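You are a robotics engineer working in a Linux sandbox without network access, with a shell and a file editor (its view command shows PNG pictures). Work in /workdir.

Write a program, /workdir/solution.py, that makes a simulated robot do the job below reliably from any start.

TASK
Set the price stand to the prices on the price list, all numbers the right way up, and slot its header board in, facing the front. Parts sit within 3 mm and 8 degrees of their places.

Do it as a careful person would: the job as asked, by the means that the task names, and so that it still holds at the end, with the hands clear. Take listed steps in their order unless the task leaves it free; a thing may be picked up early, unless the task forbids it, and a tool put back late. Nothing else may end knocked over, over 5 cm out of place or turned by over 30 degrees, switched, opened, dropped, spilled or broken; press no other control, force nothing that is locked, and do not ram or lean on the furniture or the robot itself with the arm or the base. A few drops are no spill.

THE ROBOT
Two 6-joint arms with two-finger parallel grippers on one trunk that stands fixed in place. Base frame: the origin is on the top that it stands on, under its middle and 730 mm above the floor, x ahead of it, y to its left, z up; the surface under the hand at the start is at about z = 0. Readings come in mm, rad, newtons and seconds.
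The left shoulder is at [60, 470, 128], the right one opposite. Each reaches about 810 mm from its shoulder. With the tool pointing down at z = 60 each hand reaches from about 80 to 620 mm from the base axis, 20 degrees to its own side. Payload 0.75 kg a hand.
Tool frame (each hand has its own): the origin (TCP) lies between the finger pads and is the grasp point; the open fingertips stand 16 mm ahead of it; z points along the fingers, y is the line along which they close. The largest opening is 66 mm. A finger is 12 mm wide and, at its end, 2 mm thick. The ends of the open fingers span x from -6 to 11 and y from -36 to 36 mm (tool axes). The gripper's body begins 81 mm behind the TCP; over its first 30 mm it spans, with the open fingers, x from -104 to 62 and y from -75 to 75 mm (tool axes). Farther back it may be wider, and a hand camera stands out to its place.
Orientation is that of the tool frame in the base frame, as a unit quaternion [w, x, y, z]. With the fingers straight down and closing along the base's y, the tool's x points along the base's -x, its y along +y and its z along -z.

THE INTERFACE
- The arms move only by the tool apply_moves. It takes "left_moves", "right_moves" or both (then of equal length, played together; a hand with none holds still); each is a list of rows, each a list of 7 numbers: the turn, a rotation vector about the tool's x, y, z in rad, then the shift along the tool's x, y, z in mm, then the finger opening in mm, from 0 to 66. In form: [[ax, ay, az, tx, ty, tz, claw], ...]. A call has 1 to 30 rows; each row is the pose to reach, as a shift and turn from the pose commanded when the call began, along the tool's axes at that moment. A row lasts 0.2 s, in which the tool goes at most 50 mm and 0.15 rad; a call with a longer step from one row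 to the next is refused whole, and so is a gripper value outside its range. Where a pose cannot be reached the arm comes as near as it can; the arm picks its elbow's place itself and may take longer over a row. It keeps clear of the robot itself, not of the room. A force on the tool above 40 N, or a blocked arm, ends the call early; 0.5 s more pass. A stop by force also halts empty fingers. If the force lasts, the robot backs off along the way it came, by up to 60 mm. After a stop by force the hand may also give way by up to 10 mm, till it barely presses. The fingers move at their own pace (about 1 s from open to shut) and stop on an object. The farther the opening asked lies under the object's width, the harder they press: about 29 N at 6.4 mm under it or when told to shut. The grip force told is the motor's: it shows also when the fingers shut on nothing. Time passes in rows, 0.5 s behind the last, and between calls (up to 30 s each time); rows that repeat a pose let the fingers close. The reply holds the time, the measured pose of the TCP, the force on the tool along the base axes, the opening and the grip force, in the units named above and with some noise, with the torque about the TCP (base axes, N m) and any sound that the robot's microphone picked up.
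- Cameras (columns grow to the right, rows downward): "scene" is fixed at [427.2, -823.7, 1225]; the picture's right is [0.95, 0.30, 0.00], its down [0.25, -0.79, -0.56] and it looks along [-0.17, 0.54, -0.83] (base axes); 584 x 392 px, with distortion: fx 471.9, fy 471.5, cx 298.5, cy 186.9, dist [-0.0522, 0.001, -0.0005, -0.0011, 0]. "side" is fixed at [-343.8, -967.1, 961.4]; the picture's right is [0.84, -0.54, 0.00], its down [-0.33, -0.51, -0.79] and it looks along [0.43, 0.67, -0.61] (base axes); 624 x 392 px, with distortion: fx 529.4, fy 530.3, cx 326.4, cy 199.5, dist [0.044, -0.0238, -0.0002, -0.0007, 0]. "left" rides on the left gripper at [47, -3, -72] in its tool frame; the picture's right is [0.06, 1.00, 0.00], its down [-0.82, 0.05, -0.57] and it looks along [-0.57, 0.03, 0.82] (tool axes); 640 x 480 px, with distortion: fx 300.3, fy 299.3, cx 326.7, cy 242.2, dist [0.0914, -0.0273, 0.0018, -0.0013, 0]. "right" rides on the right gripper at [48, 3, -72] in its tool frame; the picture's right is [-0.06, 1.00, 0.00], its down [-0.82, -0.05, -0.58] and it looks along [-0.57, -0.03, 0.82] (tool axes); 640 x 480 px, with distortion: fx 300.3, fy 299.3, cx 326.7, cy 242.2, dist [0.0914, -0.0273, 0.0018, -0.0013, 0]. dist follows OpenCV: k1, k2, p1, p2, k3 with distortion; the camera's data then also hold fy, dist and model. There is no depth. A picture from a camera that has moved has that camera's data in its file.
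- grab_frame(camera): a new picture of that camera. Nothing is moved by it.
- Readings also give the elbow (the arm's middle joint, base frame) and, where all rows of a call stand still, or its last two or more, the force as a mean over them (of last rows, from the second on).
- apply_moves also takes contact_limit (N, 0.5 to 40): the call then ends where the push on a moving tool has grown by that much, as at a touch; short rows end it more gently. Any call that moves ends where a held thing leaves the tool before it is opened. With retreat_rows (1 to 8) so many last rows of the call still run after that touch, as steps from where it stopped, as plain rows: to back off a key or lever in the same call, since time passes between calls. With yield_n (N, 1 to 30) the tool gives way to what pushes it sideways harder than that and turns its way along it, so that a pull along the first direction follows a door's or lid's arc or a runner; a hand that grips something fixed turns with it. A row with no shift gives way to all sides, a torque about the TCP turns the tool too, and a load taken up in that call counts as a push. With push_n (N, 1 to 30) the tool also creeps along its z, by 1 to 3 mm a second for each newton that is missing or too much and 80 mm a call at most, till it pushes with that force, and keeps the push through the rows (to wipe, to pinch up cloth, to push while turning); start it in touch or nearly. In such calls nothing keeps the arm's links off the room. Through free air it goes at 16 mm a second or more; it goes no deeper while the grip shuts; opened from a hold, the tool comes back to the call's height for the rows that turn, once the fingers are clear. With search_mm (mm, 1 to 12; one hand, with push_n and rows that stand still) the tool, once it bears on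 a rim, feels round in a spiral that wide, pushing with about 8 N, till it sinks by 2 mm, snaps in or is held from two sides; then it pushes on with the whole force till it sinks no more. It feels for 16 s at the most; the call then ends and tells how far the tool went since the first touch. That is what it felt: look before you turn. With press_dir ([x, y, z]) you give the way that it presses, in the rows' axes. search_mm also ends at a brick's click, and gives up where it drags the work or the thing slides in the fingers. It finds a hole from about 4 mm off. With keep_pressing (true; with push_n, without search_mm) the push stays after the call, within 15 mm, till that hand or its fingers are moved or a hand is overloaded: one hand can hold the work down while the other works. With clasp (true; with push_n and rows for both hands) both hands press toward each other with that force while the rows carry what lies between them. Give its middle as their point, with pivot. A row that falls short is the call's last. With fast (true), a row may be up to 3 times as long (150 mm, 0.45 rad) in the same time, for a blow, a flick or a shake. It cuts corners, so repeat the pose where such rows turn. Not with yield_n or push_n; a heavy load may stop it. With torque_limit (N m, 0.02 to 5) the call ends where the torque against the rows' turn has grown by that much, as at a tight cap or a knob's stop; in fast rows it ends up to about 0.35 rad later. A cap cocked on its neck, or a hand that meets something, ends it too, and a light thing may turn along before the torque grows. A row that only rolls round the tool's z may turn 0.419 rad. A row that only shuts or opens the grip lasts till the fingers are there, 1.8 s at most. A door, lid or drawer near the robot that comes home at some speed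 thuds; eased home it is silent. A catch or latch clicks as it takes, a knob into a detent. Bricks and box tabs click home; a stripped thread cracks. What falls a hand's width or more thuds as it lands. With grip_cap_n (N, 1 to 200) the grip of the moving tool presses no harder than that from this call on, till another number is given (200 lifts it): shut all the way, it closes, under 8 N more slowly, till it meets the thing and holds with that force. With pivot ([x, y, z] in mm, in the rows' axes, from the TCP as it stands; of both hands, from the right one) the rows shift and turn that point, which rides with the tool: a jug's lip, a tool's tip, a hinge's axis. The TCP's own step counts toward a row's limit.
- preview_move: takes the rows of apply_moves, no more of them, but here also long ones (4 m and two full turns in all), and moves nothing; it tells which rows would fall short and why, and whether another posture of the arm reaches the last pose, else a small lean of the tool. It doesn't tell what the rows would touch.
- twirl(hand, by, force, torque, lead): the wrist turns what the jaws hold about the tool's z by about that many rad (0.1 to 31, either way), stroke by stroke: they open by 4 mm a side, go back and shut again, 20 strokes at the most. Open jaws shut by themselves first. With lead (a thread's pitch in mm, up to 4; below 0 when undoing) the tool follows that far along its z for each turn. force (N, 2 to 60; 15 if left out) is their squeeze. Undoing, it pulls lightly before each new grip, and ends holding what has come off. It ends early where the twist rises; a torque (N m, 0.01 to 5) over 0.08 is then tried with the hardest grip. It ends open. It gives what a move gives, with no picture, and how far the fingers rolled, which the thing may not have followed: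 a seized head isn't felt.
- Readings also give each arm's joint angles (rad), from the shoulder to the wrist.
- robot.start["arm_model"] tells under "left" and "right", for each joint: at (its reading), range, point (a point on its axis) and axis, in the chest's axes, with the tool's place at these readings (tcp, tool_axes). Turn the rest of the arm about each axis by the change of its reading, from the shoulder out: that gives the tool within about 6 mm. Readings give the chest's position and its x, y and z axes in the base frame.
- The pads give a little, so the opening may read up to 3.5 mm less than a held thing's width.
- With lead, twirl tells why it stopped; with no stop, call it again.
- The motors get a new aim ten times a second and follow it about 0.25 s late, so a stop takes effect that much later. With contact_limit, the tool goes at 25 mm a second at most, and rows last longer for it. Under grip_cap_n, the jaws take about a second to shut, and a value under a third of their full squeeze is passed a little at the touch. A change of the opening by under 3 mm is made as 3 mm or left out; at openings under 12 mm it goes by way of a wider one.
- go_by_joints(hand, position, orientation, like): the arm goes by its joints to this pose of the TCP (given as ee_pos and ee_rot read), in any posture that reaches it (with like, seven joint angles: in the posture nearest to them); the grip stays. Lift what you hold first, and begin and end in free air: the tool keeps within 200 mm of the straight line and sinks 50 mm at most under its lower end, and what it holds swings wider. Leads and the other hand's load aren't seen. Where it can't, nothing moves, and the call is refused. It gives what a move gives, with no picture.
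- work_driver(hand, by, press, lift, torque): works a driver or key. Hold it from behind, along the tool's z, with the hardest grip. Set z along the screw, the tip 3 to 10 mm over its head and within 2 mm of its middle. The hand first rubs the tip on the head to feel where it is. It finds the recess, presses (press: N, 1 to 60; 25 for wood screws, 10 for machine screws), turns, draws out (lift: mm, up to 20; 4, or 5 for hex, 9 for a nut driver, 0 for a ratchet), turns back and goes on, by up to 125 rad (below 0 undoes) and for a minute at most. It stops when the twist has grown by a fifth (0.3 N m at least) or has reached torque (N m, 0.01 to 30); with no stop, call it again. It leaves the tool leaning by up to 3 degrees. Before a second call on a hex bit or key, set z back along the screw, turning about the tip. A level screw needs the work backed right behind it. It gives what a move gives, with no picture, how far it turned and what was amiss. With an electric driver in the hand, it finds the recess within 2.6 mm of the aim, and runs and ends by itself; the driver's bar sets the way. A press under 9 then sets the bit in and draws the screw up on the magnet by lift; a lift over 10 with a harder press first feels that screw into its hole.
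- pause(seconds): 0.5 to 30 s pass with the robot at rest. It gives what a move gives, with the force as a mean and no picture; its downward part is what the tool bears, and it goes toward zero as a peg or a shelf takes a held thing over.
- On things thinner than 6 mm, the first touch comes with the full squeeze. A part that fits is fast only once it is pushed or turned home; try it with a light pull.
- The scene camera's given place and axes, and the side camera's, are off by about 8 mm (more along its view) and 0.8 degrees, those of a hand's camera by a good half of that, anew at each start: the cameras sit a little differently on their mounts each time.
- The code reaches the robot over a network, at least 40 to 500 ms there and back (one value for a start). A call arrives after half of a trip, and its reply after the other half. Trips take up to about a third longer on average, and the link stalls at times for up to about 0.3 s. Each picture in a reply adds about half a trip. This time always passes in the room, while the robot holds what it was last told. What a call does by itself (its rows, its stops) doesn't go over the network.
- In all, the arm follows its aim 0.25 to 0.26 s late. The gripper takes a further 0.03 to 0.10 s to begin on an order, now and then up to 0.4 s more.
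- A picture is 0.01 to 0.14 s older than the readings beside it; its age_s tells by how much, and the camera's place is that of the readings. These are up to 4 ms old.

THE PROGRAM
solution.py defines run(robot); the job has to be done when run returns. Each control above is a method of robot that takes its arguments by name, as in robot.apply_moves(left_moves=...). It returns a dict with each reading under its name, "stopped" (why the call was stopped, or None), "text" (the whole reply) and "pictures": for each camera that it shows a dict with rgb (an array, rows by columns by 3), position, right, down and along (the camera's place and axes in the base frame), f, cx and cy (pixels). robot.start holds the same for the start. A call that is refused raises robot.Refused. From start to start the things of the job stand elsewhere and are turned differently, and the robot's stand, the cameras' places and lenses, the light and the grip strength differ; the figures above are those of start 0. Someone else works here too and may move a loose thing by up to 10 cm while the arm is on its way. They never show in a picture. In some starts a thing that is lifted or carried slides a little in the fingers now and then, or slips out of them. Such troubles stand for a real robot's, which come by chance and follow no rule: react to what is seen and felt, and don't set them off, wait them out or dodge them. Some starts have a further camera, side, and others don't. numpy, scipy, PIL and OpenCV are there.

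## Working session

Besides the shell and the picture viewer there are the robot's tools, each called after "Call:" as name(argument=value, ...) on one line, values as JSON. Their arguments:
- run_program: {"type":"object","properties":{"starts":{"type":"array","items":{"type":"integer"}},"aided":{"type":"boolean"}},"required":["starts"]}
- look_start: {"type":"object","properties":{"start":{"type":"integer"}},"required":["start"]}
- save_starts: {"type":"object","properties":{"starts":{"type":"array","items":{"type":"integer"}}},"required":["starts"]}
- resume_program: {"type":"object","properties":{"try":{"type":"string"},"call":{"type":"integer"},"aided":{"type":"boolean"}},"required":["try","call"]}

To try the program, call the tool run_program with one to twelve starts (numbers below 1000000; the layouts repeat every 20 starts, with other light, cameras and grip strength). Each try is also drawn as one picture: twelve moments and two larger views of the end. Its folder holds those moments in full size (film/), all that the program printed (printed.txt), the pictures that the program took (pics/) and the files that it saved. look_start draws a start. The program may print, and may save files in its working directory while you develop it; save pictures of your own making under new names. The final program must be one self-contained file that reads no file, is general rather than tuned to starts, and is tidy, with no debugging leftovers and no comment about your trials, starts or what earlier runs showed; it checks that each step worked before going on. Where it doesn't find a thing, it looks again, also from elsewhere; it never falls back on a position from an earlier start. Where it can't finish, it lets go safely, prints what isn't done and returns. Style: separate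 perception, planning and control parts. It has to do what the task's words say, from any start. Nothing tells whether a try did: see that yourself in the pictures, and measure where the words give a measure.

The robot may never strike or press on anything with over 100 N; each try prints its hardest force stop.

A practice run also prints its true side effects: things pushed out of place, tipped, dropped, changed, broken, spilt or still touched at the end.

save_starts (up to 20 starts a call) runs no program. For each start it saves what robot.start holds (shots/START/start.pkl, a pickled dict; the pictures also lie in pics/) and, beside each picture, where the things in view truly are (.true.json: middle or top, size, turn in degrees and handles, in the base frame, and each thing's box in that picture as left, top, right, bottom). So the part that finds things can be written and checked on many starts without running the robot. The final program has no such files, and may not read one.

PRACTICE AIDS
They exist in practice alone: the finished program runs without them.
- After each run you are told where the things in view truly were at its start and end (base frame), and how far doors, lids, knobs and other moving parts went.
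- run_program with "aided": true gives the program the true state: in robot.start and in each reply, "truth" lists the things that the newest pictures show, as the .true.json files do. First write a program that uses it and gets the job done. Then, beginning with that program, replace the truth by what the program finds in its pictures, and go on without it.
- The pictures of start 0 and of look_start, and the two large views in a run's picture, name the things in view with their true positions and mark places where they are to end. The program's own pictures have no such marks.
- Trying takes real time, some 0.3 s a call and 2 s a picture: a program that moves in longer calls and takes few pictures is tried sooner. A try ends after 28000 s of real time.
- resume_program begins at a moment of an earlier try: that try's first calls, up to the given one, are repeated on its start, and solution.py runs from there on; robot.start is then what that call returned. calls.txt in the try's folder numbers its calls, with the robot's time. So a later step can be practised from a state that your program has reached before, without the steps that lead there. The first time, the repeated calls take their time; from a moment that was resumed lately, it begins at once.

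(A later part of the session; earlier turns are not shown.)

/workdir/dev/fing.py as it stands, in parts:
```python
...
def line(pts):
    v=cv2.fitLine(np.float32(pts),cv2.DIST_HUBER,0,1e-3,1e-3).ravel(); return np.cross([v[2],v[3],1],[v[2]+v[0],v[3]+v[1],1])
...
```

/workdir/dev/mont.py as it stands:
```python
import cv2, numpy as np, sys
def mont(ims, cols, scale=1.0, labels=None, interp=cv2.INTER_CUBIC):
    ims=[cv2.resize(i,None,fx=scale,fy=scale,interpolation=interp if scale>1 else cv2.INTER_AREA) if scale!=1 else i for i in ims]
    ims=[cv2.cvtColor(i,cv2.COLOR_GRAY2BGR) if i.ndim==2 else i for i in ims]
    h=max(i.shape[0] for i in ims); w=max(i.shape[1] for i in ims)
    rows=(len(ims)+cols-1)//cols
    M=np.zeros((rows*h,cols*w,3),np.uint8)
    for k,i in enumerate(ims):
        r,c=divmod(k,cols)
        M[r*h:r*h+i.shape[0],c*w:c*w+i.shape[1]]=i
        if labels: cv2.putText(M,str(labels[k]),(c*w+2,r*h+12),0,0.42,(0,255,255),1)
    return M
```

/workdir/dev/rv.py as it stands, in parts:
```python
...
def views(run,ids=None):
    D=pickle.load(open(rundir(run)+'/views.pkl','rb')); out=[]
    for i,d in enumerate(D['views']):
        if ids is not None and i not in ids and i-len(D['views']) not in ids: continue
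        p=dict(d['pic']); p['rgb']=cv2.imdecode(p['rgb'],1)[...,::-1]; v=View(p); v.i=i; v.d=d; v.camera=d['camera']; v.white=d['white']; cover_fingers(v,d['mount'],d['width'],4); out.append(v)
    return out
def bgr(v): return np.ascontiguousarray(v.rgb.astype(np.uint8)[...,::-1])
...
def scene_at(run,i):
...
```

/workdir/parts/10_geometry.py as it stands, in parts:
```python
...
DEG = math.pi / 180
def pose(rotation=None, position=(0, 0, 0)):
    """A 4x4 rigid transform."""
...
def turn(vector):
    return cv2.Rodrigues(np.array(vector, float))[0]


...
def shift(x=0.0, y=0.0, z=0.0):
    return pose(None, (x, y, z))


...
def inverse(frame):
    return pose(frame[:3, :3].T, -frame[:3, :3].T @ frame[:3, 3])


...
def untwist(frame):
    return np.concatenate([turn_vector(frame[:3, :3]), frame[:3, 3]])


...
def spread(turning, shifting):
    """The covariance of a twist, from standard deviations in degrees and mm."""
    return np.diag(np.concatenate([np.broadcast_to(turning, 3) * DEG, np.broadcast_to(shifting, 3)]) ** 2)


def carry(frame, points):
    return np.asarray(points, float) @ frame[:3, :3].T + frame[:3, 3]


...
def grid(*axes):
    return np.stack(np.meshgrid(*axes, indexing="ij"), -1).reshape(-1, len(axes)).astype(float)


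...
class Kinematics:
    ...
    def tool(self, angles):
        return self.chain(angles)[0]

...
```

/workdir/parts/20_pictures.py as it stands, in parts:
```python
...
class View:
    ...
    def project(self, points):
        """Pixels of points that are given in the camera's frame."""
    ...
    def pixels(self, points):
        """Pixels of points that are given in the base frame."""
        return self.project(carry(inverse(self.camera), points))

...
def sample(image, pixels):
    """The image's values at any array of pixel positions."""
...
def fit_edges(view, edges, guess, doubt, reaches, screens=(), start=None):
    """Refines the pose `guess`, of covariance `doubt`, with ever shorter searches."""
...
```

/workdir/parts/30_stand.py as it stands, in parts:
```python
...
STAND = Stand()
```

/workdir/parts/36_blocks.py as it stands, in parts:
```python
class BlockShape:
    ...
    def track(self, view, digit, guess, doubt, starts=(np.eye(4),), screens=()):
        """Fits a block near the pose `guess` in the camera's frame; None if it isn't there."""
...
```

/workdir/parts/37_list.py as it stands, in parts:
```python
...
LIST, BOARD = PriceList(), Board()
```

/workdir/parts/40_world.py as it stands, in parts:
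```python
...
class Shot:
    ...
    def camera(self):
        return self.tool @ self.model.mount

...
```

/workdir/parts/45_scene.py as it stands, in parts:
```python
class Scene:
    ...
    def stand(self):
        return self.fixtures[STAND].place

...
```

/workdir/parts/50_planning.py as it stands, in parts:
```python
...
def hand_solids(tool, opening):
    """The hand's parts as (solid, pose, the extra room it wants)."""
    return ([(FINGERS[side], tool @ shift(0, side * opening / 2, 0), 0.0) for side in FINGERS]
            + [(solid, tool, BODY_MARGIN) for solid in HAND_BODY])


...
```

```bash
cd /workdir && cat parts/65_worker.py parts/70_job.py parts/90_run.py; cat build.sh; cat dev/debug.py dev/p_board.py
```

```text
# ======================================================================
# Control: both arms, going places and looking
# ======================================================================

class Worker:
    """Both hands, moved one at a time, and what they have seen."""

    LOOKOUTS = grid((120, 290, 450), (-380, -190, 0, 190, 380), [15])

    def __init__(self, robot):
        self.hands = [Hand(robot, "right"), Hand(robot, "left")]
        self.models = [hand.model for hand in self.hands]
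        self.scene = Scene(self.models)
        self.parked = set()

    def hand_of(self, grip):
        return self.hands[self.models.index(grip.model)]

    def other(self, hand):
        return self.hands[1 - self.hands.index(hand)]

    def room_for(self, hand):
        other = self.other(hand)
        return Room(self.scene.solids() + [part[:2] for part in other.solids(other.tool)])

    @staticmethod
    def outward(hand):
        return math.copysign(1, hand.kinematics.shoulder[1])

    def travel(self, hand, tool, opening=0.0):
        """Goes to a pose in free air along a clear path."""
        opening = 0.0 if hand.load else opening
        path = plan_path(hand.model, self.room_for(hand), hand.tool, tool, lambda at: hand.solids(at, opening))
        if path is None:
            raise Setback("there is no clear way")
        self.parked.discard(hand)
        hand.opening, hand.slip = opening or hand.opening, np.eye(4)
        if not hand.follow(path):
            raise Setback("the arm was stopped")
        hand.restate_aim()

    def park(self, hand):
        side = self.outward(hand)
        if hand not in self.parked:
            self.travel(hand, shift(285, 400 * side, 210) @ downward(-side * math.pi / 2))
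            self.parked.add(hand)

    def go(self, hand, tool, opening=0.0):
        self.park(self.other(hand))
        self.travel(hand, tool, opening)

    def study(self, hand, view, shot):
        view.white = hand.white
        cover_fingers(view, hand.model.mount, hand.width, 4)
        seen = self.scene.take_in(view, shot, hand.load.solids(shot.tool) if hand.load else ())
        hand.slip = twist(shot.slip)
        return seen

    def look(self, hand):
        return self.study(hand, *hand.photograph())

    def look_at(self, target, sight=-UP, distance=250, spot=(0, -0.42, 1)):
        """Takes a picture of a point with the nearer hand that can."""
        room = Room(self.scene.solids())
        for hand in sorted(self.hands, key=lambda hand: math.dist(hand.kinematics.shoulder, target)
                           + 80 * (hand in self.parked)):
            tool = viewpoint(hand.model, room, hand.tool, target, sight, distance, spot)
            if tool is not None:
                with suppress(Setback):
                    self.go(hand, tool, OPEN)
                    self.look(hand)
                    return True
        return False

    def search(self, near, found):
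        """Looks at a point, then at the whole table bit by bit, until `found()` holds."""
        lookouts = sorted(self.LOOKOUTS, key=lambda lookout: math.dist(lookout, near))
        return any(self.look_at(target) and found() for target in [near] + lookouts)

    def locate(self, shape, near):
        """Finds a large thing that isn't where it was expected."""
        if not self.search(near, lambda: self.scene.find(shape, 1)):
            raise Stuck(f"the {shape.NAME} isn't to be seen")

    def survey(self):
        """Each hand photographs its half of the table and finds its own fingers in the pictures."""
        for hand in self.hands:
            hand.restate_aim()
        for hand in self.hands:
            side, sights = self.outward(hand), []
            tools = [shift(285, y * side, z) @ downward(-side * math.pi / 2)
                     for y, z in ((400, 210), (290, 210), (180, 210), (80, 230))]
            tools += [shift(270, y * side, 240) @ downward(-0.15 * side, -0.2) for y in (60, 270)]
            for tool in tools:
                with suppress(Setback):
                    self.go(hand, tool, OPEN)
                    sights.append(hand.photograph())
            views = [view for view, _ in sights]
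            fingers = views and locate_fingers(views, hand.told_mount, hand.width)
            if not fingers:
                raise Stuck(f"the {hand.side} camera doesn't show its fingers")
            hand.model.mount = inverse(fingers.seen_as)
            for view in views:
                cover_fingers(view, hand.model.mount, hand.width, 4)
            hand.white = colour_cast(views)
            for sight in sights:
                self.study(hand, *sight)
        for shape in (STAND, LIST, BOARD):
            if not self.scene.find(shape):
                self.locate(shape, self.LOOKOUTS.mean(0))

    def read_prices(self):
        scene = self.scene
        sheet = scene.list_place @ LIST.SHEET
        targets = [(carry(sheet, (x, 140, 0)), -sheet[:3, 2], 330, (0, 0.15, 1)) for x in (-30, -100, 70)]
        targets += [(carry(scene.stand, (-71, y, 30)), -UP, 220) for y in (-40, 10)]
        while not (prices := scene.prices()):
            if not targets:
                raise Stuck("the prices can't be read")
            self.look_at(*targets.pop(0))
        return prices
# ======================================================================
# The job: setting the numbers
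# ======================================================================

class BlockSetter:
    """Brings the number blocks into their holes."""

    def __init__(self, worker, prices):
        self.worker, self.scene, self.prices = worker, worker.scene, prices
        self.tried = set()

    def choose(self):
        """The next block, its hole and how to carry it."""
        scene, worker = self.scene, self.worker
        room = Room(scene.solids())
        leaves = {hole: grips(worker.models, room, scene.stand @ STAND.seat(hole), BLOCK_HOLDS, LEAVING)
                  for hole in self.prices if hole not in scene.seated}
        options = []
        for thing in scene.blocks:
            holes = [hole for hole in leaves if self.prices[hole] == thing.kind and leaves[hole]]
            if holes:
                takes = [grip for grip in grips(worker.models, Room(scene.solids([thing])), thing.place, BLOCK_HOLDS, TAKING)
                         if (thing, grip.model, grip.hold) not in self.tried]
                options += [(thing, hole, takes, direct_transfer(takes, leaves[hole])) for hole in holes if takes]
        direct = [(thing, hole, plan) for thing, hole, _, plan in options if plan and plan.cost < 2.6]
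        if direct:
            return min(direct, key=lambda option: option[2].take.cost - 0.8 * option[2].leave.cost
                       + (worker.hand_of(option[2].take) in worker.parked))
        for thing, hole, takes, plan in sorted(options, key=lambda option: option[2][0].cost):
            relay = relayed_transfer(Room(scene.solids([thing])), thing.place, takes, leaves[hole])
            if relay or plan:
                return thing, hole, relay or plan
        return None

    def take(self, thing, grip):
        worker, scene, hand = self.worker, self.scene, self.worker.hand_of(grip)
        self.tried.add((thing, grip.model, grip.hold))
        worker.go(hand, raised(thing.place @ grip.hold.tool, 44), TAKING[0])
        if thing not in worker.look(hand):
            thing.present = False
            raise Setback("the block has gone")
        place = scene.as_last_seen(thing)
        options = grips([hand.model], Room(scene.solids([thing])), place, [grip.hold], TAKING, strict=False)
        if not options:
            raise Setback("there is no room for the fingers")
        tool, hand.opening = place @ grip.hold.tool, options[0].opening
        hand.home_in(tool, 20)
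        hand.press_to(tool, contact_limit=15)
        if close(hand.tool, tool, 3.5, 3):
            hand.set_fingers(0)
        if not 18 < hand.width < 24:
            self.let_go(hand, options[0].opening)
            raise Setback("the block wasn't gripped")
        in_hand = inverse(hand.tool) @ place
        in_hand[1, 3] = inverse(grip.hold.tool)[1, 3]
        hand.load, thing.present = Load(thing.kind, in_hand, hand.width), False
        hand.rise(25)

    def measure_load(self, hand):
        """Looks at the held block and at what lies under it; False if the block can't be made out."""
        self.worker.look(hand)
        view, load = self.scene.sights[-1][0], hand.load
        pad = inverse(load.in_hand) @ shift(PAD_MIDDLE, 0, 12)
        starts = [pad @ twist(np.array([0, angle * DEG, 0, x, 0, z])) @ inverse(pad)
                  for angle, x, z in sorted(grid((0, -20, 20), (0, -5, 5), (0, 5)), key=np.count_nonzero)]
        fit = BLOCK.track(view, load.kind, inverse(hand.model.mount) @ load.in_hand,
                          adjoint(pad) @ spread((2, 15, 2), (5, 0.7, 5)) @ adjoint(pad).T, starts)
        if fit:
            load.in_hand = hand.model.mount @ fit.seen_as
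        return fit is not None

    def leaving(self, hand, place):
        """The grip with which the block, as it lies in the hand, could be left at a place."""
        options = grips([hand.model], Room(self.scene.solids()), place, [Hold(inverse(hand.load.in_hand), 0.0)],
                        LEAVING, strict=False)
        return options[0] if options else None

    def let_go(self, hand, opening):
        hand.set_fingers(opening)
        hand.rise(45)

    def insert(self, hand, hole):
        worker, scene, digit = self.worker, self.scene, hand.load.kind
        for _ in range(6):
            worker.go(hand, raised(scene.stand @ STAND.mouth(*hole), 30) @ inverse(hand.load.in_hand))
            measured = self.measure_load(hand)
            stand = scene.as_last_seen(scene.fixtures[STAND])
            if stand is None:
                worker.locate(STAND, scene.stand[:3, 3])
                if not hand.load:
                    raise Dropped
                continue
            tool, grip = stand @ STAND.mouth(*hole) @ inverse(hand.load.in_hand), self.leaving(hand, stand @ STAND.seat(hole))
            if grip is None:
                break
            if not (measured and close(hand.tool, raised(tool, 30), 12, 8)):
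                continue
            hand.home_in(tool, 4)
            if hand.press_to(raised(tool, -4.5)) < 2 and hand.press_to(raised(tool, -STAND.HOLE_DEPTH)) < 2.5:
                self.let_go(hand, grip.opening)
                scene.seated[hole] = digit
                worker.look(hand)
                if scene.block_in_hole(hole, digit):
                    return
                del scene.seated[hole]
                break
            hand.rise(25)
        raise Setback("the block didn't go in")

    def set_down(self, hand, place):
        self.worker.go(hand, raised(place, 40) @ inverse(hand.load.in_hand))
        self.measure_load(hand)
        tool, grip = place @ inverse(hand.load.in_hand), self.leaving(hand, place)
        if grip is None or Room(self.scene.solids()).clearance([(BLOCK.solid, place, 0.0)], table=False) < 4:
            raise Setback("there is no room for the block")
        hand.follow([raised(tool, height) for height in (28, 16, 7)])
        hand.press_to(raised(tool, -0.5))
        self.let_go(hand, grip.opening)
        self.worker.look(hand)

    def put_aside(self, hand):
        """Stands a held block on the nearest free spot of the table."""
        now = hand.tool @ hand.load.in_hand
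        places = [(cost + math.dist((x, y), now[:2, 3]) / 200 + abs(turned) / 2, flat_pose(x, y, yaw_of(now) + turned))
                  for x, y, cost in free_spots(Room(self.scene.solids())) for turned in np.arange(-180, 180, 60) * DEG]
        for _, place in sorted(places, key=lambda option: option[0]):
            if hand.load and self.leaving(hand, place):
                with suppress(Setback):
                    self.set_down(hand, place)

    def run(self):
        trouble = self.scene.stand[:3, 3]
        for _ in range(5 * len(self.prices)):
            if self.scene.seated == self.prices:
                return
            choice = self.choose() or (self.worker.search(trouble, self.choose) and self.choose())
            if not choice:
                raise Stuck("a block is missing or out of reach")
            thing, hole, plan = choice
            hand = self.worker.hand_of(plan.take)
            try:
                self.take(thing, plan.take)
                if plan.via is None:
                    self.insert(hand, hole)
                else:
                    self.set_down(hand, plan.via)
            except Setback:
                trouble = hand.tool[:3, 3] * (1, 1, 0) + BLOCK.MIDDLE
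                if hand.load:
                    self.put_aside(hand)
                else:
                    self.worker.look_at(trouble)
        raise Stuck("too many steps have failed")
def run(robot):
    worker = Worker(robot)
    try:
        worker.survey()
        BlockSetter(worker, worker.read_prices()).run()
    except Stuck as reason:
        print("Not done:", reason)
    for hand in worker.hands:
        worker.park(hand)
#!/bin/bash
# build.sh [final]
cd /workdir
python3 - "$@" <<'P'
import glob,sys
s='\n\n'.join(open(f).read().rstrip('\n')+'\n' for f in sorted(glob.glob('parts/*.py')))
if 'final' not in sys.argv: s+=open('dev/debug.py').read()
for a in sys.argv[1:]:
    if a.endswith('.py'): s+=open(a).read()
open('solution.py','w').write(s); compile(s,'s','exec'); print(len(s.split('\n')),'lines')
P


# ---- development logging ----
import pickle as _pk, time as _time, traceback as _tb
_F=open('log.txt','w'); _CALLS=[]; _DEPTH=[0]; _STATE={'pic':0,'call':0,'t':0}; _VIEWS=[]; _MOVES=[]
def _fmt(a):
    if isinstance(a,np.ndarray) and a.shape==(4,4): return f'P({a[0,3]:.1f},{a[1,3]:.1f},{a[2,3]:.1f} yaw{math.atan2(a[1,0],a[0,0])/DEG:.1f} tilt{tilt_of(a)/DEG:.1f})'
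    if isinstance(a,np.ndarray): return str(np.round(a,1).tolist())
    if isinstance(a,(float,np.floating)): return f'{a:.2f}'
    if isinstance(a,Thing): return f'<{_fmt(a.kind)} {_fmt(a.place)}>'
    if isinstance(a,Shape): return a.NAME
    if isinstance(a,Hand): return a.side
    if isinstance(a,Grip): return f'G({"L" if a.model.kinematics.shoulder[1]>0 else "R"} {_fmt(a.hold.tool)} o{a.opening} c{a.cost:.2f})'
    if isinstance(a,Transfer): return f'T({_fmt(a.take)} o{a.leave.opening} c{a.cost:.2f} via {_fmt(a.via)})'
    if isinstance(a,Fit): return f'Fit({len(a.agreeing)}/{len(a.visible)} {_fmt(a.seen_as)})'
    if isinstance(a,(list,tuple)): return '['+' '.join(_fmt(x) for x in a[:8])+']'
    if isinstance(a,(int,str,bool,dict,type(None),np.bool_,np.integer)): return str(a)
    return type(a).__name__
def log(*a):
    _F.write(f"{_STATE['call']:3d} {_STATE['t']:6.1f} "+'  '*_DEPTH[0]+' '.join(_fmt(x) for x in a)+'\n'); _F.flush()
def _trace(cls,*names,after=None,enter=True):
    for name in names:
        if not hasattr(cls,name): continue
        def make(f,name):
            def g(self,*a,**k):
                if enter: log('>',name,*a)
                _DEPTH[0]+=1; t=_time.process_time()
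                try: r=f(self,*a,**k)
                finally: _DEPTH[0]-=1
                t=_time.process_time()-t
                log('<',name,*([] if enter else a),'=',r,*(after(self,*a) if after else []),f'cpu{t:.1f}' if t>1 else ''); return r
            return g
        setattr(cls,name,make(getattr(cls,name),name))
class _Robot:
    def __init__(s,r): s._r=r; s.start=r.start; s.Refused=r.Refused
    def __getattr__(s,n):
        def f(**k):
            r=getattr(s._r,n)(**k); _STATE['call']+=1; _STATE['t']=r.get('time_s',_STATE['t'])
            if r.get('stopped'): log('STOPPED',n,r['stopped'])
            for l in r['text'].split('\n'):
                if l and not l.startswith(('time_s','left_','right_','chest','left joints allow','right joints allow','age_s')) and n!='grab_frame': log('REMARK',l)
            if n=='grab_frame': _STATE['last']=r
            _CALLS.append((n,k,{a:b for a,b in r.items() if a!='pictures'})); return r
        return f
def _mv(name,target):
    f=getattr(Hand,name)
    def g(self,*a,**k):
        r=f(self,*a,**k); t=target(*a)
        log('.',name,self.side[0],t,'err',(self.tool-t)[:3,3],apart(self.tool,t)[1]/DEG,'F',np.array(_CALLS[-1][2][self.side+'_force']).round(),'w',float(self.width)); return r
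    setattr(Hand,name,g)
_mv('follow',lambda t:t[-1]); _mv('steer',lambda t:t)
def _init(self,*a): log('!!!',type(self).__name__,*a); Exception.__init__(self,*a)
Setback.__init__=_init; Stuck.__init__=_init
_photo=Hand.photograph
def _photo2(self):
    v,s=_photo(self); r=_STATE['last']; p=dict(r['pictures'][self.side]); p['rgb']=cv2.imencode('.png',np.asarray(p['rgb'])[...,::-1],[cv2.IMWRITE_PNG_COMPRESSION,1])[1]
    _VIEWS.append(dict(pic=p,side=self.side,width=self.width,truth=r.get('truth'),shot=s,hand=self,load=self.load and (_fmt(self.load.kind),self.load.in_hand),call=_STATE['call'])); log('PIC',len(_VIEWS)-1,self.side); return v,s
Hand.photograph=_photo2
_study=Worker.study
def _study2(self,hand,view,shot):
    r=_study(self,hand,view,shot)
    for d in _VIEWS:
        if d['shot'] is shot: d.update(things=[(_fmt(t.kind),t.place) for t in self.scene.world.things if t.present],seated=dict(self.scene.seated),then=shot.camera,list_place=self.scene.list_place,holder=self.scene.holder_place)
    log('  sees',' '.join(_fmt(t.kind) for t,_,_ in shot.sightings),'slip',shot.slip[:3]/DEG,shot.slip[3:]); return r
Worker.study=_study2
_trace(Worker,'survey','read_prices','look_at','search','locate')
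_trace(Scene,'find','map_anew','block_in_hole',enter=False)
_trace(BlockSetter,'choose',enter=False)
_trace(BlockSetter,'take','insert','set_down','put_aside')
_trace(BlockSetter,'measure_load',after=lambda s,h:[h.load and h.load.in_hand],enter=False)
_trace(BlockShape,'track',enter=False) if 0 else None
_track=BlockShape.track
def _track2(self,view,digit,guess,*a,**k):
    f=_track(self,view,digit,guess,*a,**k); log('  block track',digit,f,*([untwist(inverse(guess)@f.seen_as)/np.repeat([DEG,1],3),self.read(view,f.seen_as)[digit]] if f and digit is not None else [])); return f
BlockShape.track=_track2
_run=run
def run(robot):
    try: _run(_Robot(robot))
    except Exception: log(_tb.format_exc()); print(_tb.format_exc()[-600:])
    finally:
        for d in _VIEWS:
            s=d.pop('shot'); h=d.pop('hand'); d.update(camera=s.camera,tool=s.tool,mount=s.model.mount,white=h.white,angles=s.angles,errors=s.model.errors)
        _pk.dump(dict(views=_VIEWS,start={k:v for k,v in robot.start.items() if k!='pictures'}),open('views.pkl','wb')); _pk.dump(dict(calls=_CALLS,moves=_MOVES),open('calls.pkl','wb'))
        log('END cpu',_time.process_time())

def _run(robot):
    W=Worker(robot); W.survey(); S=W.scene; R,L=W.hands
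    B=S.fixtures[BOARD].place
    W.look_at(carry(B,(0,0,35)),unit(B[:3,1]-UP),190)
    B=S.fixtures[BOARD].place
    holds=[Hold(shift(x,0,32)@downward(f,l*DEG)@shift(-PAD_MIDDLE,0,-11),abs(x)/60) for x in (0,-25,25) for f in (0,math.pi) for l in (0,-15,15,-30,30)]
    g=grips([R.model],Room(S.solids([BOARD])),B,holds,(30,)); log('grips',g)
    tool=B@g[0].hold.tool
    W.go(R,raised(tool,70),30); W.look(R)
    R.home_in(tool,42); W.look(R)
    R.press_to(tool,contact_limit=15); R.photograph()
    R.set_fingers(0); R.photograph()
    R.load=Load(BOARD,inverse(R.tool)@B,R.width); S.fixtures.pop(BOARD).present=False
    R.rise(35); R.photograph()
    mouth=S.stand@STAND.SLOT_MOUTH
    W.go(R,raised(mouth,30)@inverse(R.load.in_hand)); W.look(R)
    for t,sight,d in (((0,0,25),(0.3,1,-.5),230),((-40,0,25),(1,.8,-.5),170),((-60,0,20),(1,0.05,-.3),150),((0,0,25),(0,1,-.8),260)):
        v=viewpoint(L.model,W.room_for(L),L.tool,carry(mouth,t),mouth[:3,:3]@unit(np.array(sight,float)),d); log('view',v)
        if v is not None:
            with suppress(Setback): W.travel(L,v,OPEN); W.look(L)
    W.park(L)
```

```bash
cd /workdir/dev && cat lib.py rv.py t18.py sm.sh lay.py; ls; ls ../runs | tail -20; ls ../shots | head -50
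```

```text
import glob,pickle,sys,os,json,time
os.environ['OPENBLAS_NUM_THREADS']='1'
for _f in sorted(glob.glob('/workdir/parts/*.py')): exec(compile(open(_f).read(),_f,'exec'))
from mont import mont
np.set_printoptions(suppress=True,linewidth=200,precision=3)
from lib import *
def rundir(r): return glob.glob(f'/workdir/runs/{r}')[0]
def views(run,ids=None):
    D=pickle.load(open(rundir(run)+'/views.pkl','rb')); out=[]
    for i,d in enumerate(D['views']):
        if ids is not None and i not in ids and i-len(D['views']) not in ids: continue
        p=dict(d['pic']); p['rgb']=cv2.imdecode(p['rgb'],1)[...,::-1]; v=View(p); v.i=i; v.d=d; v.camera=d['camera']; v.white=d['white']; cover_fingers(v,d['mount'],d['width'],4); out.append(v)
    return out
def bgr(v): return np.ascontiguousarray(v.rgb.astype(np.uint8)[...,::-1])
def draw(v,edges,fit,scale=2,im=None):
    if im is None: im=cv2.resize(bgr(v),None,fx=scale,fy=scale,interpolation=cv2.INTER_CUBIC)
    px=(v.project(carry(fit.seen_as,edges.points))+.5)*scale-.5
    for k in fit.visible: cv2.circle(im,tuple((px[k]*16).round().astype(int).tolist()),20,(0,255,0) if k in fit.agreeing else (0,0,255),-1,cv2.LINE_AA,4)
    return im
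def scene_at(run,i):
    D=pickle.load(open(rundir(run)+'/views.pkl','rb')); M={}
    for d in D['views']:
        if d['side'] not in M: M[d['side']]=m=ArmModel(Kinematics(D['start']['arm_model'][d['side']],128),d['mount']); m.set_errors(d['errors'])
    S=Scene([M['right'],M['left']]); d=D['views'][i]
    for k,p in d['things']:
        if k==STAND.NAME: S.map_anew(STAND,p)
        elif k==BOARD.NAME: S.map_anew(BOARD,p)
        else: S.world.things.append(Thing(int(k) if k.isdigit() else None,p,ON_TABLE))
    S.seated=d['seated']; S.list_place=d['list_place']; S.holder_place=d['holder']; return S,M,d
if __name__=='__main__':
    V=views(sys.argv[1],[int(a) for a in sys.argv[4:]] or None)
    cv2.imwrite('/workdir/v/a.png',mont([bgr(v) for v in V],int(sys.argv[2]),float(sys.argv[3]),[v.i for v in V]))
from rv import *
run=sys.argv[1]; ims=[]
for v in views(run,[int(a) for a in sys.argv[2:]]):
    S,M,d=scene_at(run,v.i); place=S.stand
    held=[(BLOCK.solid,d['tool']@d['load'][1])] if d['load'] else []
    scr=[(s,inverse(place)@w,m) for s,w,m in S.screens([STAND],held)]
    fit=fit_edges(v,STAND.edges,inverse(v.camera)@place,spread(1,3),(12,8,4,2),STAND.screens+scr)
    marks=np.isin(STAND.edges.kind,(PRINTED,STROKE))
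    print(v.i,len(fit.agreeing),len(fit.visible),marks[fit.agreeing].sum(),marks[fit.visible].sum(),STAND.proves(fit),[apart(c,place) for c in STAND.candidates([v],3)])
    ims.append(draw(v,STAND.edges,fit,1.25))
cv2.imwrite('../v/a.png',np.hstack(ims))
#!/bin/bash
for d in /workdir/runs/$1*; do echo "== $(basename $d) takes $(grep -c '> take' $d/log.txt) relays $(grep -c '> set_down' $d/log.txt) lowers $(grep -c '\. lower' $d/log.txt) looks $(grep -c '> look_at' $d/log.txt) $(grep END $d/log.txt)"; grep -E '!!!|STOPPED|REMARK|Traceback|Error' $d/log.txt | cut -c1-${2:-170}; grep map_anew $d/log.txt | tail -n +3 | cut -c1-90; done
from lib import *
W='zero one two three four five six seven eight nine'.split()
def layout(n):
    s=pickle.load(open(f'/workdir/shots/{n}/start.pkl','rb')); T={}
    for f in glob.glob(f'/workdir/shots/{n}/pics/*.true.json'):
        j=json.load(open(f))
        for t in (j if isinstance(j,list) else next(v for v in j.values() if isinstance(v,list))): T[(t['name'],tuple(t.get('centre',t.get('top'))))]=t
    M=[]
    for side in('right','left'):
        K=Kinematics(s['arm_model'][side],s['chest position'][2]); w,x,y,z=s[side+'_ee_rot']
        M.append(ArmModel(K,inverse(pose(Rotation.from_quat([x,y,z,w]).as_matrix(),s[side+'_ee_pos']))@View(s['pictures'][side]).told))
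    S=Scene(M)
    for (name,c),t in T.items():
        if name=='price stand': S.map_anew(STAND,flat_pose(*c[:2],t['yaw']*DEG))
        elif name=='header board': S.map_anew(BOARD,flat_pose(*c[:2],t['yaw']*DEG))
        elif name.startswith('number'): S.world.things.append(Thing(W.index(name.split()[1]),flat_pose(*c[:2],t['yaw']*DEG),ON_TABLE))
    return S,M,s,T
if __name__=='__main__':
    L=pickle.load(open('lists.pkl','rb')); print(type(L),list(L)[:3] if hasattr(L,'keys') else len(L))
    for n in range(20):
        S,M,s,T=layout(n)
        if n==0: print(M[0].kinematics.limits,M[0].kinematics.upper,M[0].kinematics.fore,M[0].kinematics.hand,{k[0] for k in T})
        bad=[]
        for t in S.blocks:
            g=grips(M,Room(S.solids([t])),t.place,BLOCK_HOLDS,TAKING)
            if len(g)<12 or g[0].cost>1: bad.append((t.kind,t.place[:2,3].round().tolist(),len(g),g and round(float(g[0].cost),2)))
        print(n,len(S.blocks),S.stand[:2,3],round(yaw_of(S.stand)/DEG),BOARD in S.fixtures and (S.fixtures[BOARD].place[:2,3],round(yaw_of(S.fixtures[BOARD].place)/DEG)),bad)
an1.py
blocks.pkl
boards.pkl
calib.pkl
cams.pkl
data.py
debug.py
faces.pkl
fing.py
fing2.py
fit0.py
fit1.py
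fit2.py
fit2b.py
geo.py
glyphs.py
lay.py
lib.py
lists.pkl
mont.py
moves.py
p_board.py
p_servo.py
plot.py
probe_head.py
rect1.py
rv.py
showlog.py
sm.sh
standfit.pkl
stands.pkl
sub.py
t10.py
t11.py
t12.py
t13.py
t14.py
t15.py
t16.py
t17.py
t18.py
t19.py
t2.py
t3.py
t4.py
t5.py
t6.py
t7.py
t8.py
t9.py
t_block.py
t_cal.py
t_cal2.py
t_stand.py
t_world.py
templ.py
002_start2
003_start2
004_start2
005_start0
005_start14
005_start17
005_start18
005_start4
005_start9
006_start2
007_start2
008_start2
009_start2
010_start2
011_start2
012_start100
012_start101
012_start108
012_start114
013_start116
0
1
10
11
12
13
14
15
16
17
18
19
2
3
4
5
6
7
8
9
```

```bash
cd /workdir/dev && cat > t20.py <<'E'
from rv import *
V=views('013*',[19,20,21,22]); ims=[]
for v in V:
    B=[t for t in v.d['truth'] if t['name']=='header board']
    print(v.i,B, v.camera[:3,3])
    S,M,d=scene_at('013*',v.i)
    c=v.pixels(carry(S.stand@STAND.SLOT_MOUTH,(0,0,35))).astype(int)
    x0=np.clip(c[0]-150,0,340); y0=np.clip(c[1]-100,0,280)
    ims.append(cv2.resize(bgr(v)[y0:y0+200,x0:x0+300],None,fx=2.6,fy=2.6,interpolation=cv2.INTER_CUBIC))
cv2.imwrite('../v/a.png',np.vstack([np.hstack(ims[:2]),np.hstack(ims[2:])]))
E
python3 t20.py
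```

```text
19 [{'name': 'header board', 'centre': [392.0, -28.0, 116.0], 'size': [160.0, 5.0, 62.0], 'yaw': -98.0, 'tilt': 1, 'foot_top_z': [84.0, 148.0]}] [214.462  71.577 183.909]
20 [{'name': 'header board', 'centre': [392.0, -28.0, 116.0], 'size': [160.0, 5.0, 62.0], 'yaw': -98.0, 'tilt': 1, 'foot_top_z': [84.0, 148.0]}] [386.562 166.235 146.377]
21 [{'name': 'header board', 'centre': [392.0, -28.0, 116.0], 'size': [160.0, 5.0, 62.0], 'yaw': -98.0, 'tilt': 1, 'foot_top_z': [84.0, 148.0]}] [400.209 163.251 143.365]
22 [{'name': 'header board', 'centre': [392.0, -28.0, 116.0], 'size': [160.0, 5.0, 62.0], 'yaw': -98.0, 'tilt': 1, 'foot_top_z': [84.0, 148.0]}] [191.527  85.229 198.229]
```

View /workdir/v/a.png

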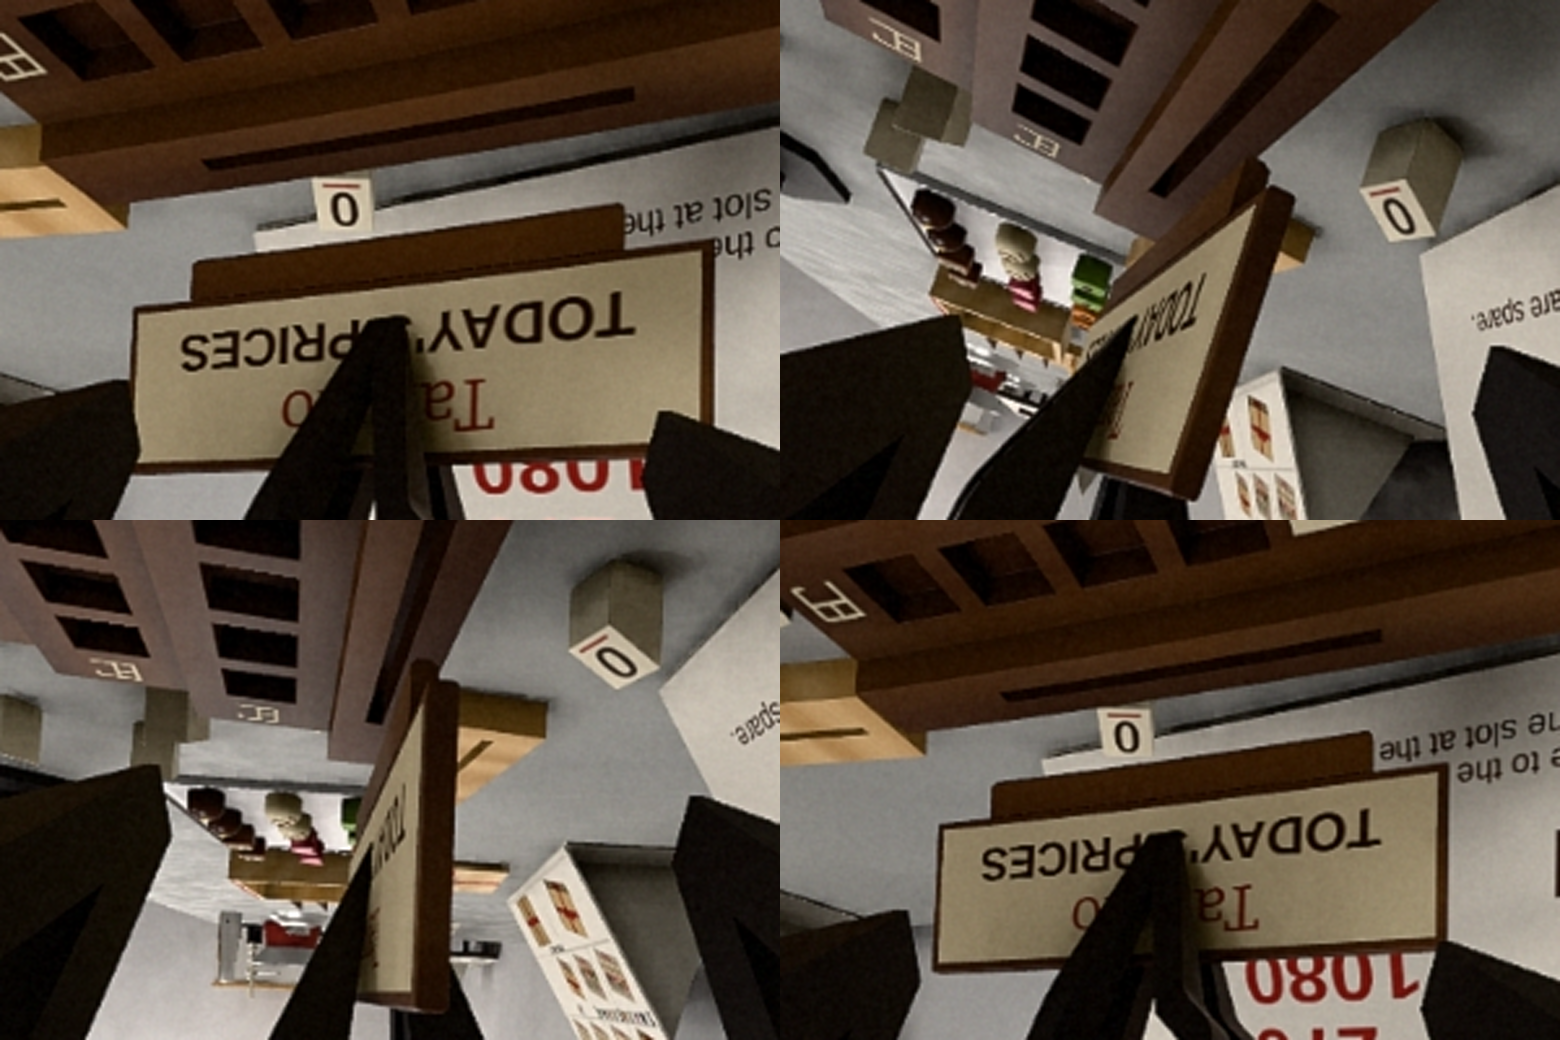

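```bash
cd /workdir/dev && cat > t20.py <<'E'
from rv import *
V=views('013*',[18,19,20,21,22]); ims=[]
d=V[0].d; tool=d['tool']; place=tool@d['load'][1]
print(place)
def rect(v,T,xs,zs):
    P=grid(xs,[0],zs).reshape(len(xs),len(zs),3).swapaxes(0,1)
    im=sample(v.rgb,v.project(carry(T,P)))
    return np.ascontiguousarray((255*(im/255)**0.6).astype(np.uint8)[...,::-1])
for v in V[1:]:
    S,M,d=scene_at('013*',v.i)
    scr=[(s,inverse(place)@w,2) for s,w,m in hand_solids(tool,4)]
    fit=fit_edges(v,BOARD.edges,inverse(v.camera)@place,spread(2,5),(16,10,6,3,2),scr)
    sf=STAND.track(v,S.stand,spread(1,3),(12,8,4,2),[(s,place,2) for s in BOARD.solids])
    rel=inverse(sf.seen_as@STAND.SLOT_MOUTH)@fit.seen_as
    print(v.i,len(fit.agreeing),len(fit.visible),len(sf.agreeing),len(sf.visible),untwist(rel)/np.repeat([DEG,1],3),np.sqrt(np.diag(np.linalg.inv(fit.information)))/np.repeat([DEG,1],3))
    if v.i in(19,22):
        xs=np.arange(-85,85,1/9); 
        im=rect(v,fit.seen_as@shift(0,-2.5,0),xs,np.arange(20,-5,-1/9))
        for x in (-80,-60,60,80): cv2.line(im,(round((x+85)*9),0),(round((x+85)*9),500),(0,255,0),1)
        for z in (0,12): cv2.line(im,(300,round((20-z)*9)),(1200,round((20-z)*9)),(0,255,0),1)
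        ims.append(im)
    im=rect(v,sf.seen_as@STAND.SLOT_MOUTH@pose(turn((-math.pi/2,0,0))),np.arange(-85,85,1/9),np.arange(8,-8,-1/9))
    for x in (-60.5,60.5): cv2.line(im,(round((x+85)*9),0),(round((x+85)*9),40),(0,255,0),1)
    for z in (-3,3): cv2.line(im,(0,round((8-z)*9)),(210,round((8-z)*9)),(0,255,0),1);cv2.line(im,(1330,round((8-z)*9)),(1510,round((8-z)*9)),(0,255,0),1)
    ims.append(im)
print(untwist(inverse(S.stand@STAND.SLOT_MOUTH)@place)/np.repeat([DEG,1],3))
cv2.imwrite('../v/a.png',np.vstack(ims))
E
python3 t20.py
```

```text
[[ -0.155   0.988   0.007 390.763]
 [ -0.988  -0.155   0.01  -29.075]
 [  0.011  -0.005   1.     84.943]
 [  0.      0.      0.      1.   ]]
19 100 102 160 166 [ 4.058 -0.562  0.352  1.096  0.842 28.931] [0.753 0.172 0.417 0.131 0.372 0.286]
20 55 56 228 249 [-0.407 -0.229  0.811  2.777 -0.948 28.037] [0.279 0.256 0.215 0.746 0.195 0.247]
21 24 25 363 389 [-0.508 -1.13   0.396  1.367 -2.13  28.938] [   2.388   11.944 1133.937  503.668 1471.191   15.662]
22 115 115 172 179 [ 2.46  -0.742 -0.037  1.363  1.497 28.277] [0.539 0.163 0.416 0.179 0.416 0.242]
[-0.285 -0.635  0.202 -0.845 -1.755 28.943]
```

View /workdir/v/a.png

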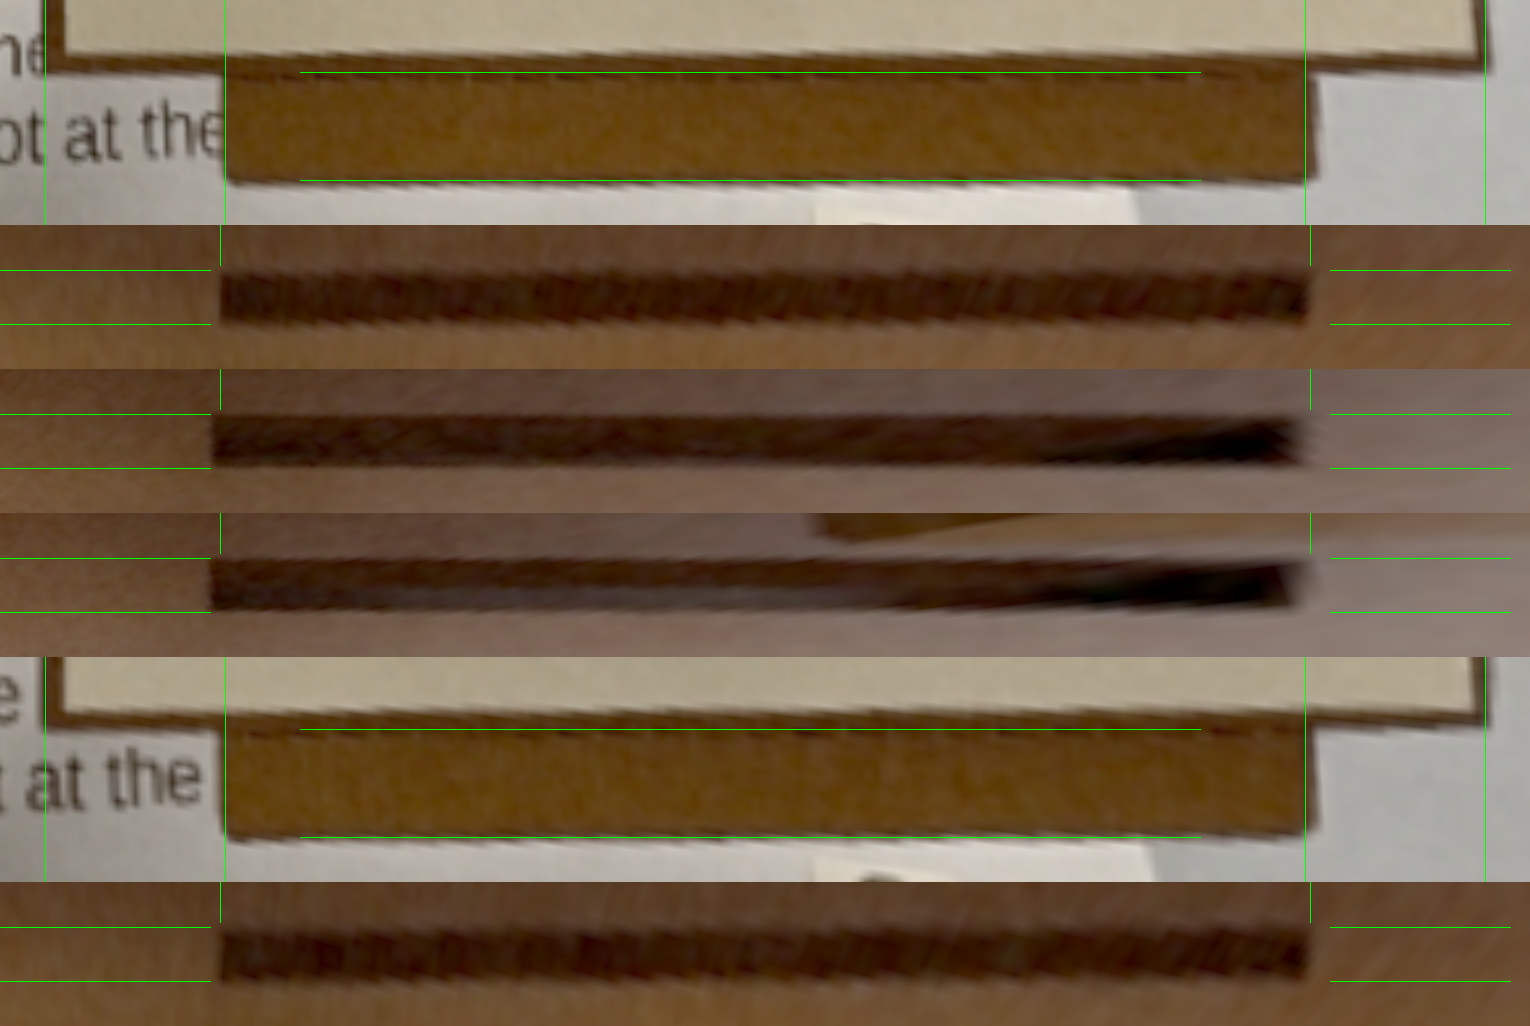

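```bash
cd /workdir/dev && python3 - <<'E'
from rv import *
ims=[]
for r in ('012_start100','012_start101','012_start108','012_start114'):
    V=views(r,[0,5,6,11]); ims+=[bgr(v) for v in V]
cv2.imwrite('../v/a.png',mont(ims,4,0.6,list(range(16))))
E
python3 lay.py | cut -c1-150
```

```text
<class 'dict'> ['005_start0', '005_start4', '005_start9']
[[-3.054  3.055]
 [-3.19  -0.153]
 [-0.161  2.911]
 [-3.054  3.054]
 [-1.833  2.198]
 [-3.053  3.055]] 305.89923177412527 299.9598306440381 [  0.066   0.001 199.748] {'number one block', 'number zero block', 'number seven block', 'numb
0 13 [329. -97.] -78 (array([ 449., -383.]), -95) []
1 14 [355.  11.] 175 (array([ 433., -233.]), -79) []
2 14 [275.  -7.] -80 (array([ 528., -222.]), -58) []
3 14 [336.  52.] -79 (array([ 427., -226.]), -98) []
4 14 [349.  39.] 8 (array([ 424., -207.]), -81) [(0, [117.0, 329.0], 8, 0.64)]
5 14 [291.  90.] -83 (array([ 515., -130.]), -115) []
6 14 [343.   0.] -102 (array([ 436., -271.]), -89) []
7 14 [345.   5.] 171 (array([ 422., -240.]), -100) []
8 14 [332. -87.] -93 (array([ 426., -365.]), -86) []
9 14 [324.  -1.] -72 (array([ 413., -273.]), -83) []
10 14 [315.  -9.] -7 (array([ 436., -282.]), -86) []
11 14 [343.  14.] 177 (array([ 418., -251.]), -82) []
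12 14 [363.  64.] -95 (array([ 434., -215.]), -122) []
13 14 [344.   3.] -77 (array([ 435., -257.]), -90) []
14 13 [357. -11.] 83 (array([ 418., -254.]), -90) []
15 14 [264.  -6.] -78 (array([ 458., -271.]), -107) []
16 14 [299. -13.] -99 (array([ 418., -271.]), -104) []
17 14 [327.   6.] 169 (array([ 426., -260.]), -89) []
18 14 [274. 109.] -97 (array([ 416., -167.]), -85) []
19 13 [ 280. -110.] -81 (array([ 406., -373.]), -95) []
```

View /workdir/v/a.png

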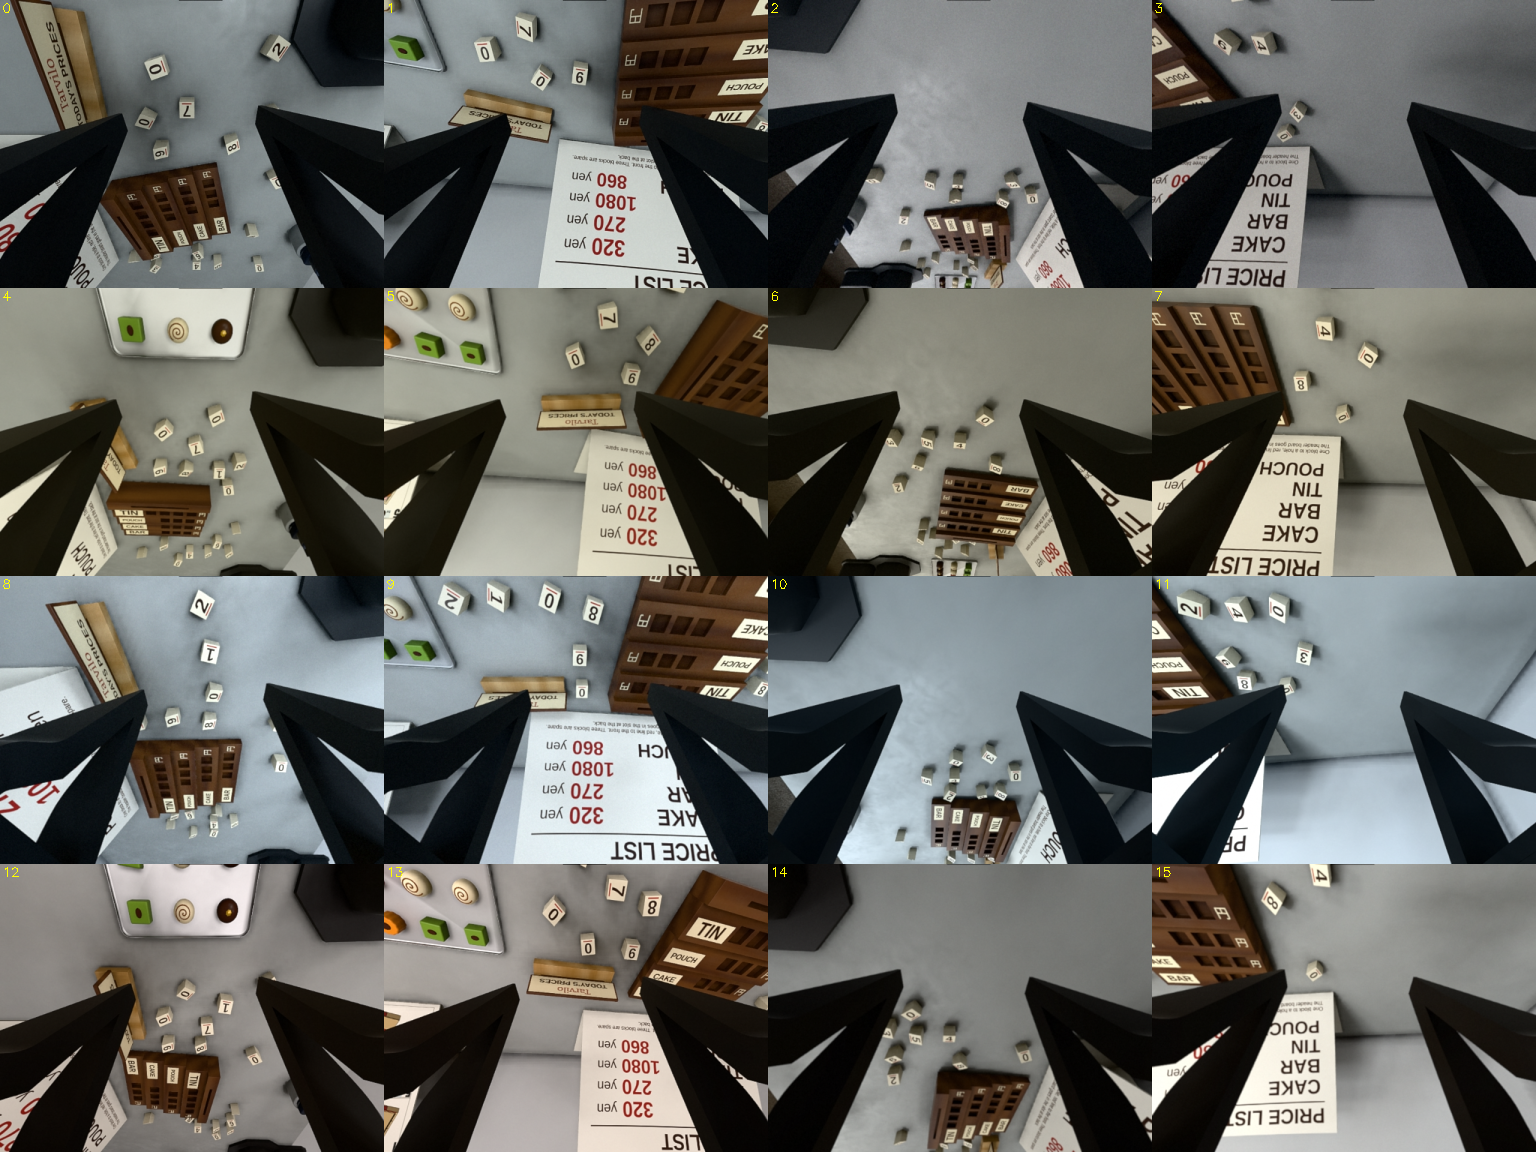

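```bash
cd /workdir/dev && python3 rv.py '013*' 2 1.0 12 13 14 18
```

```text
(no output)
```

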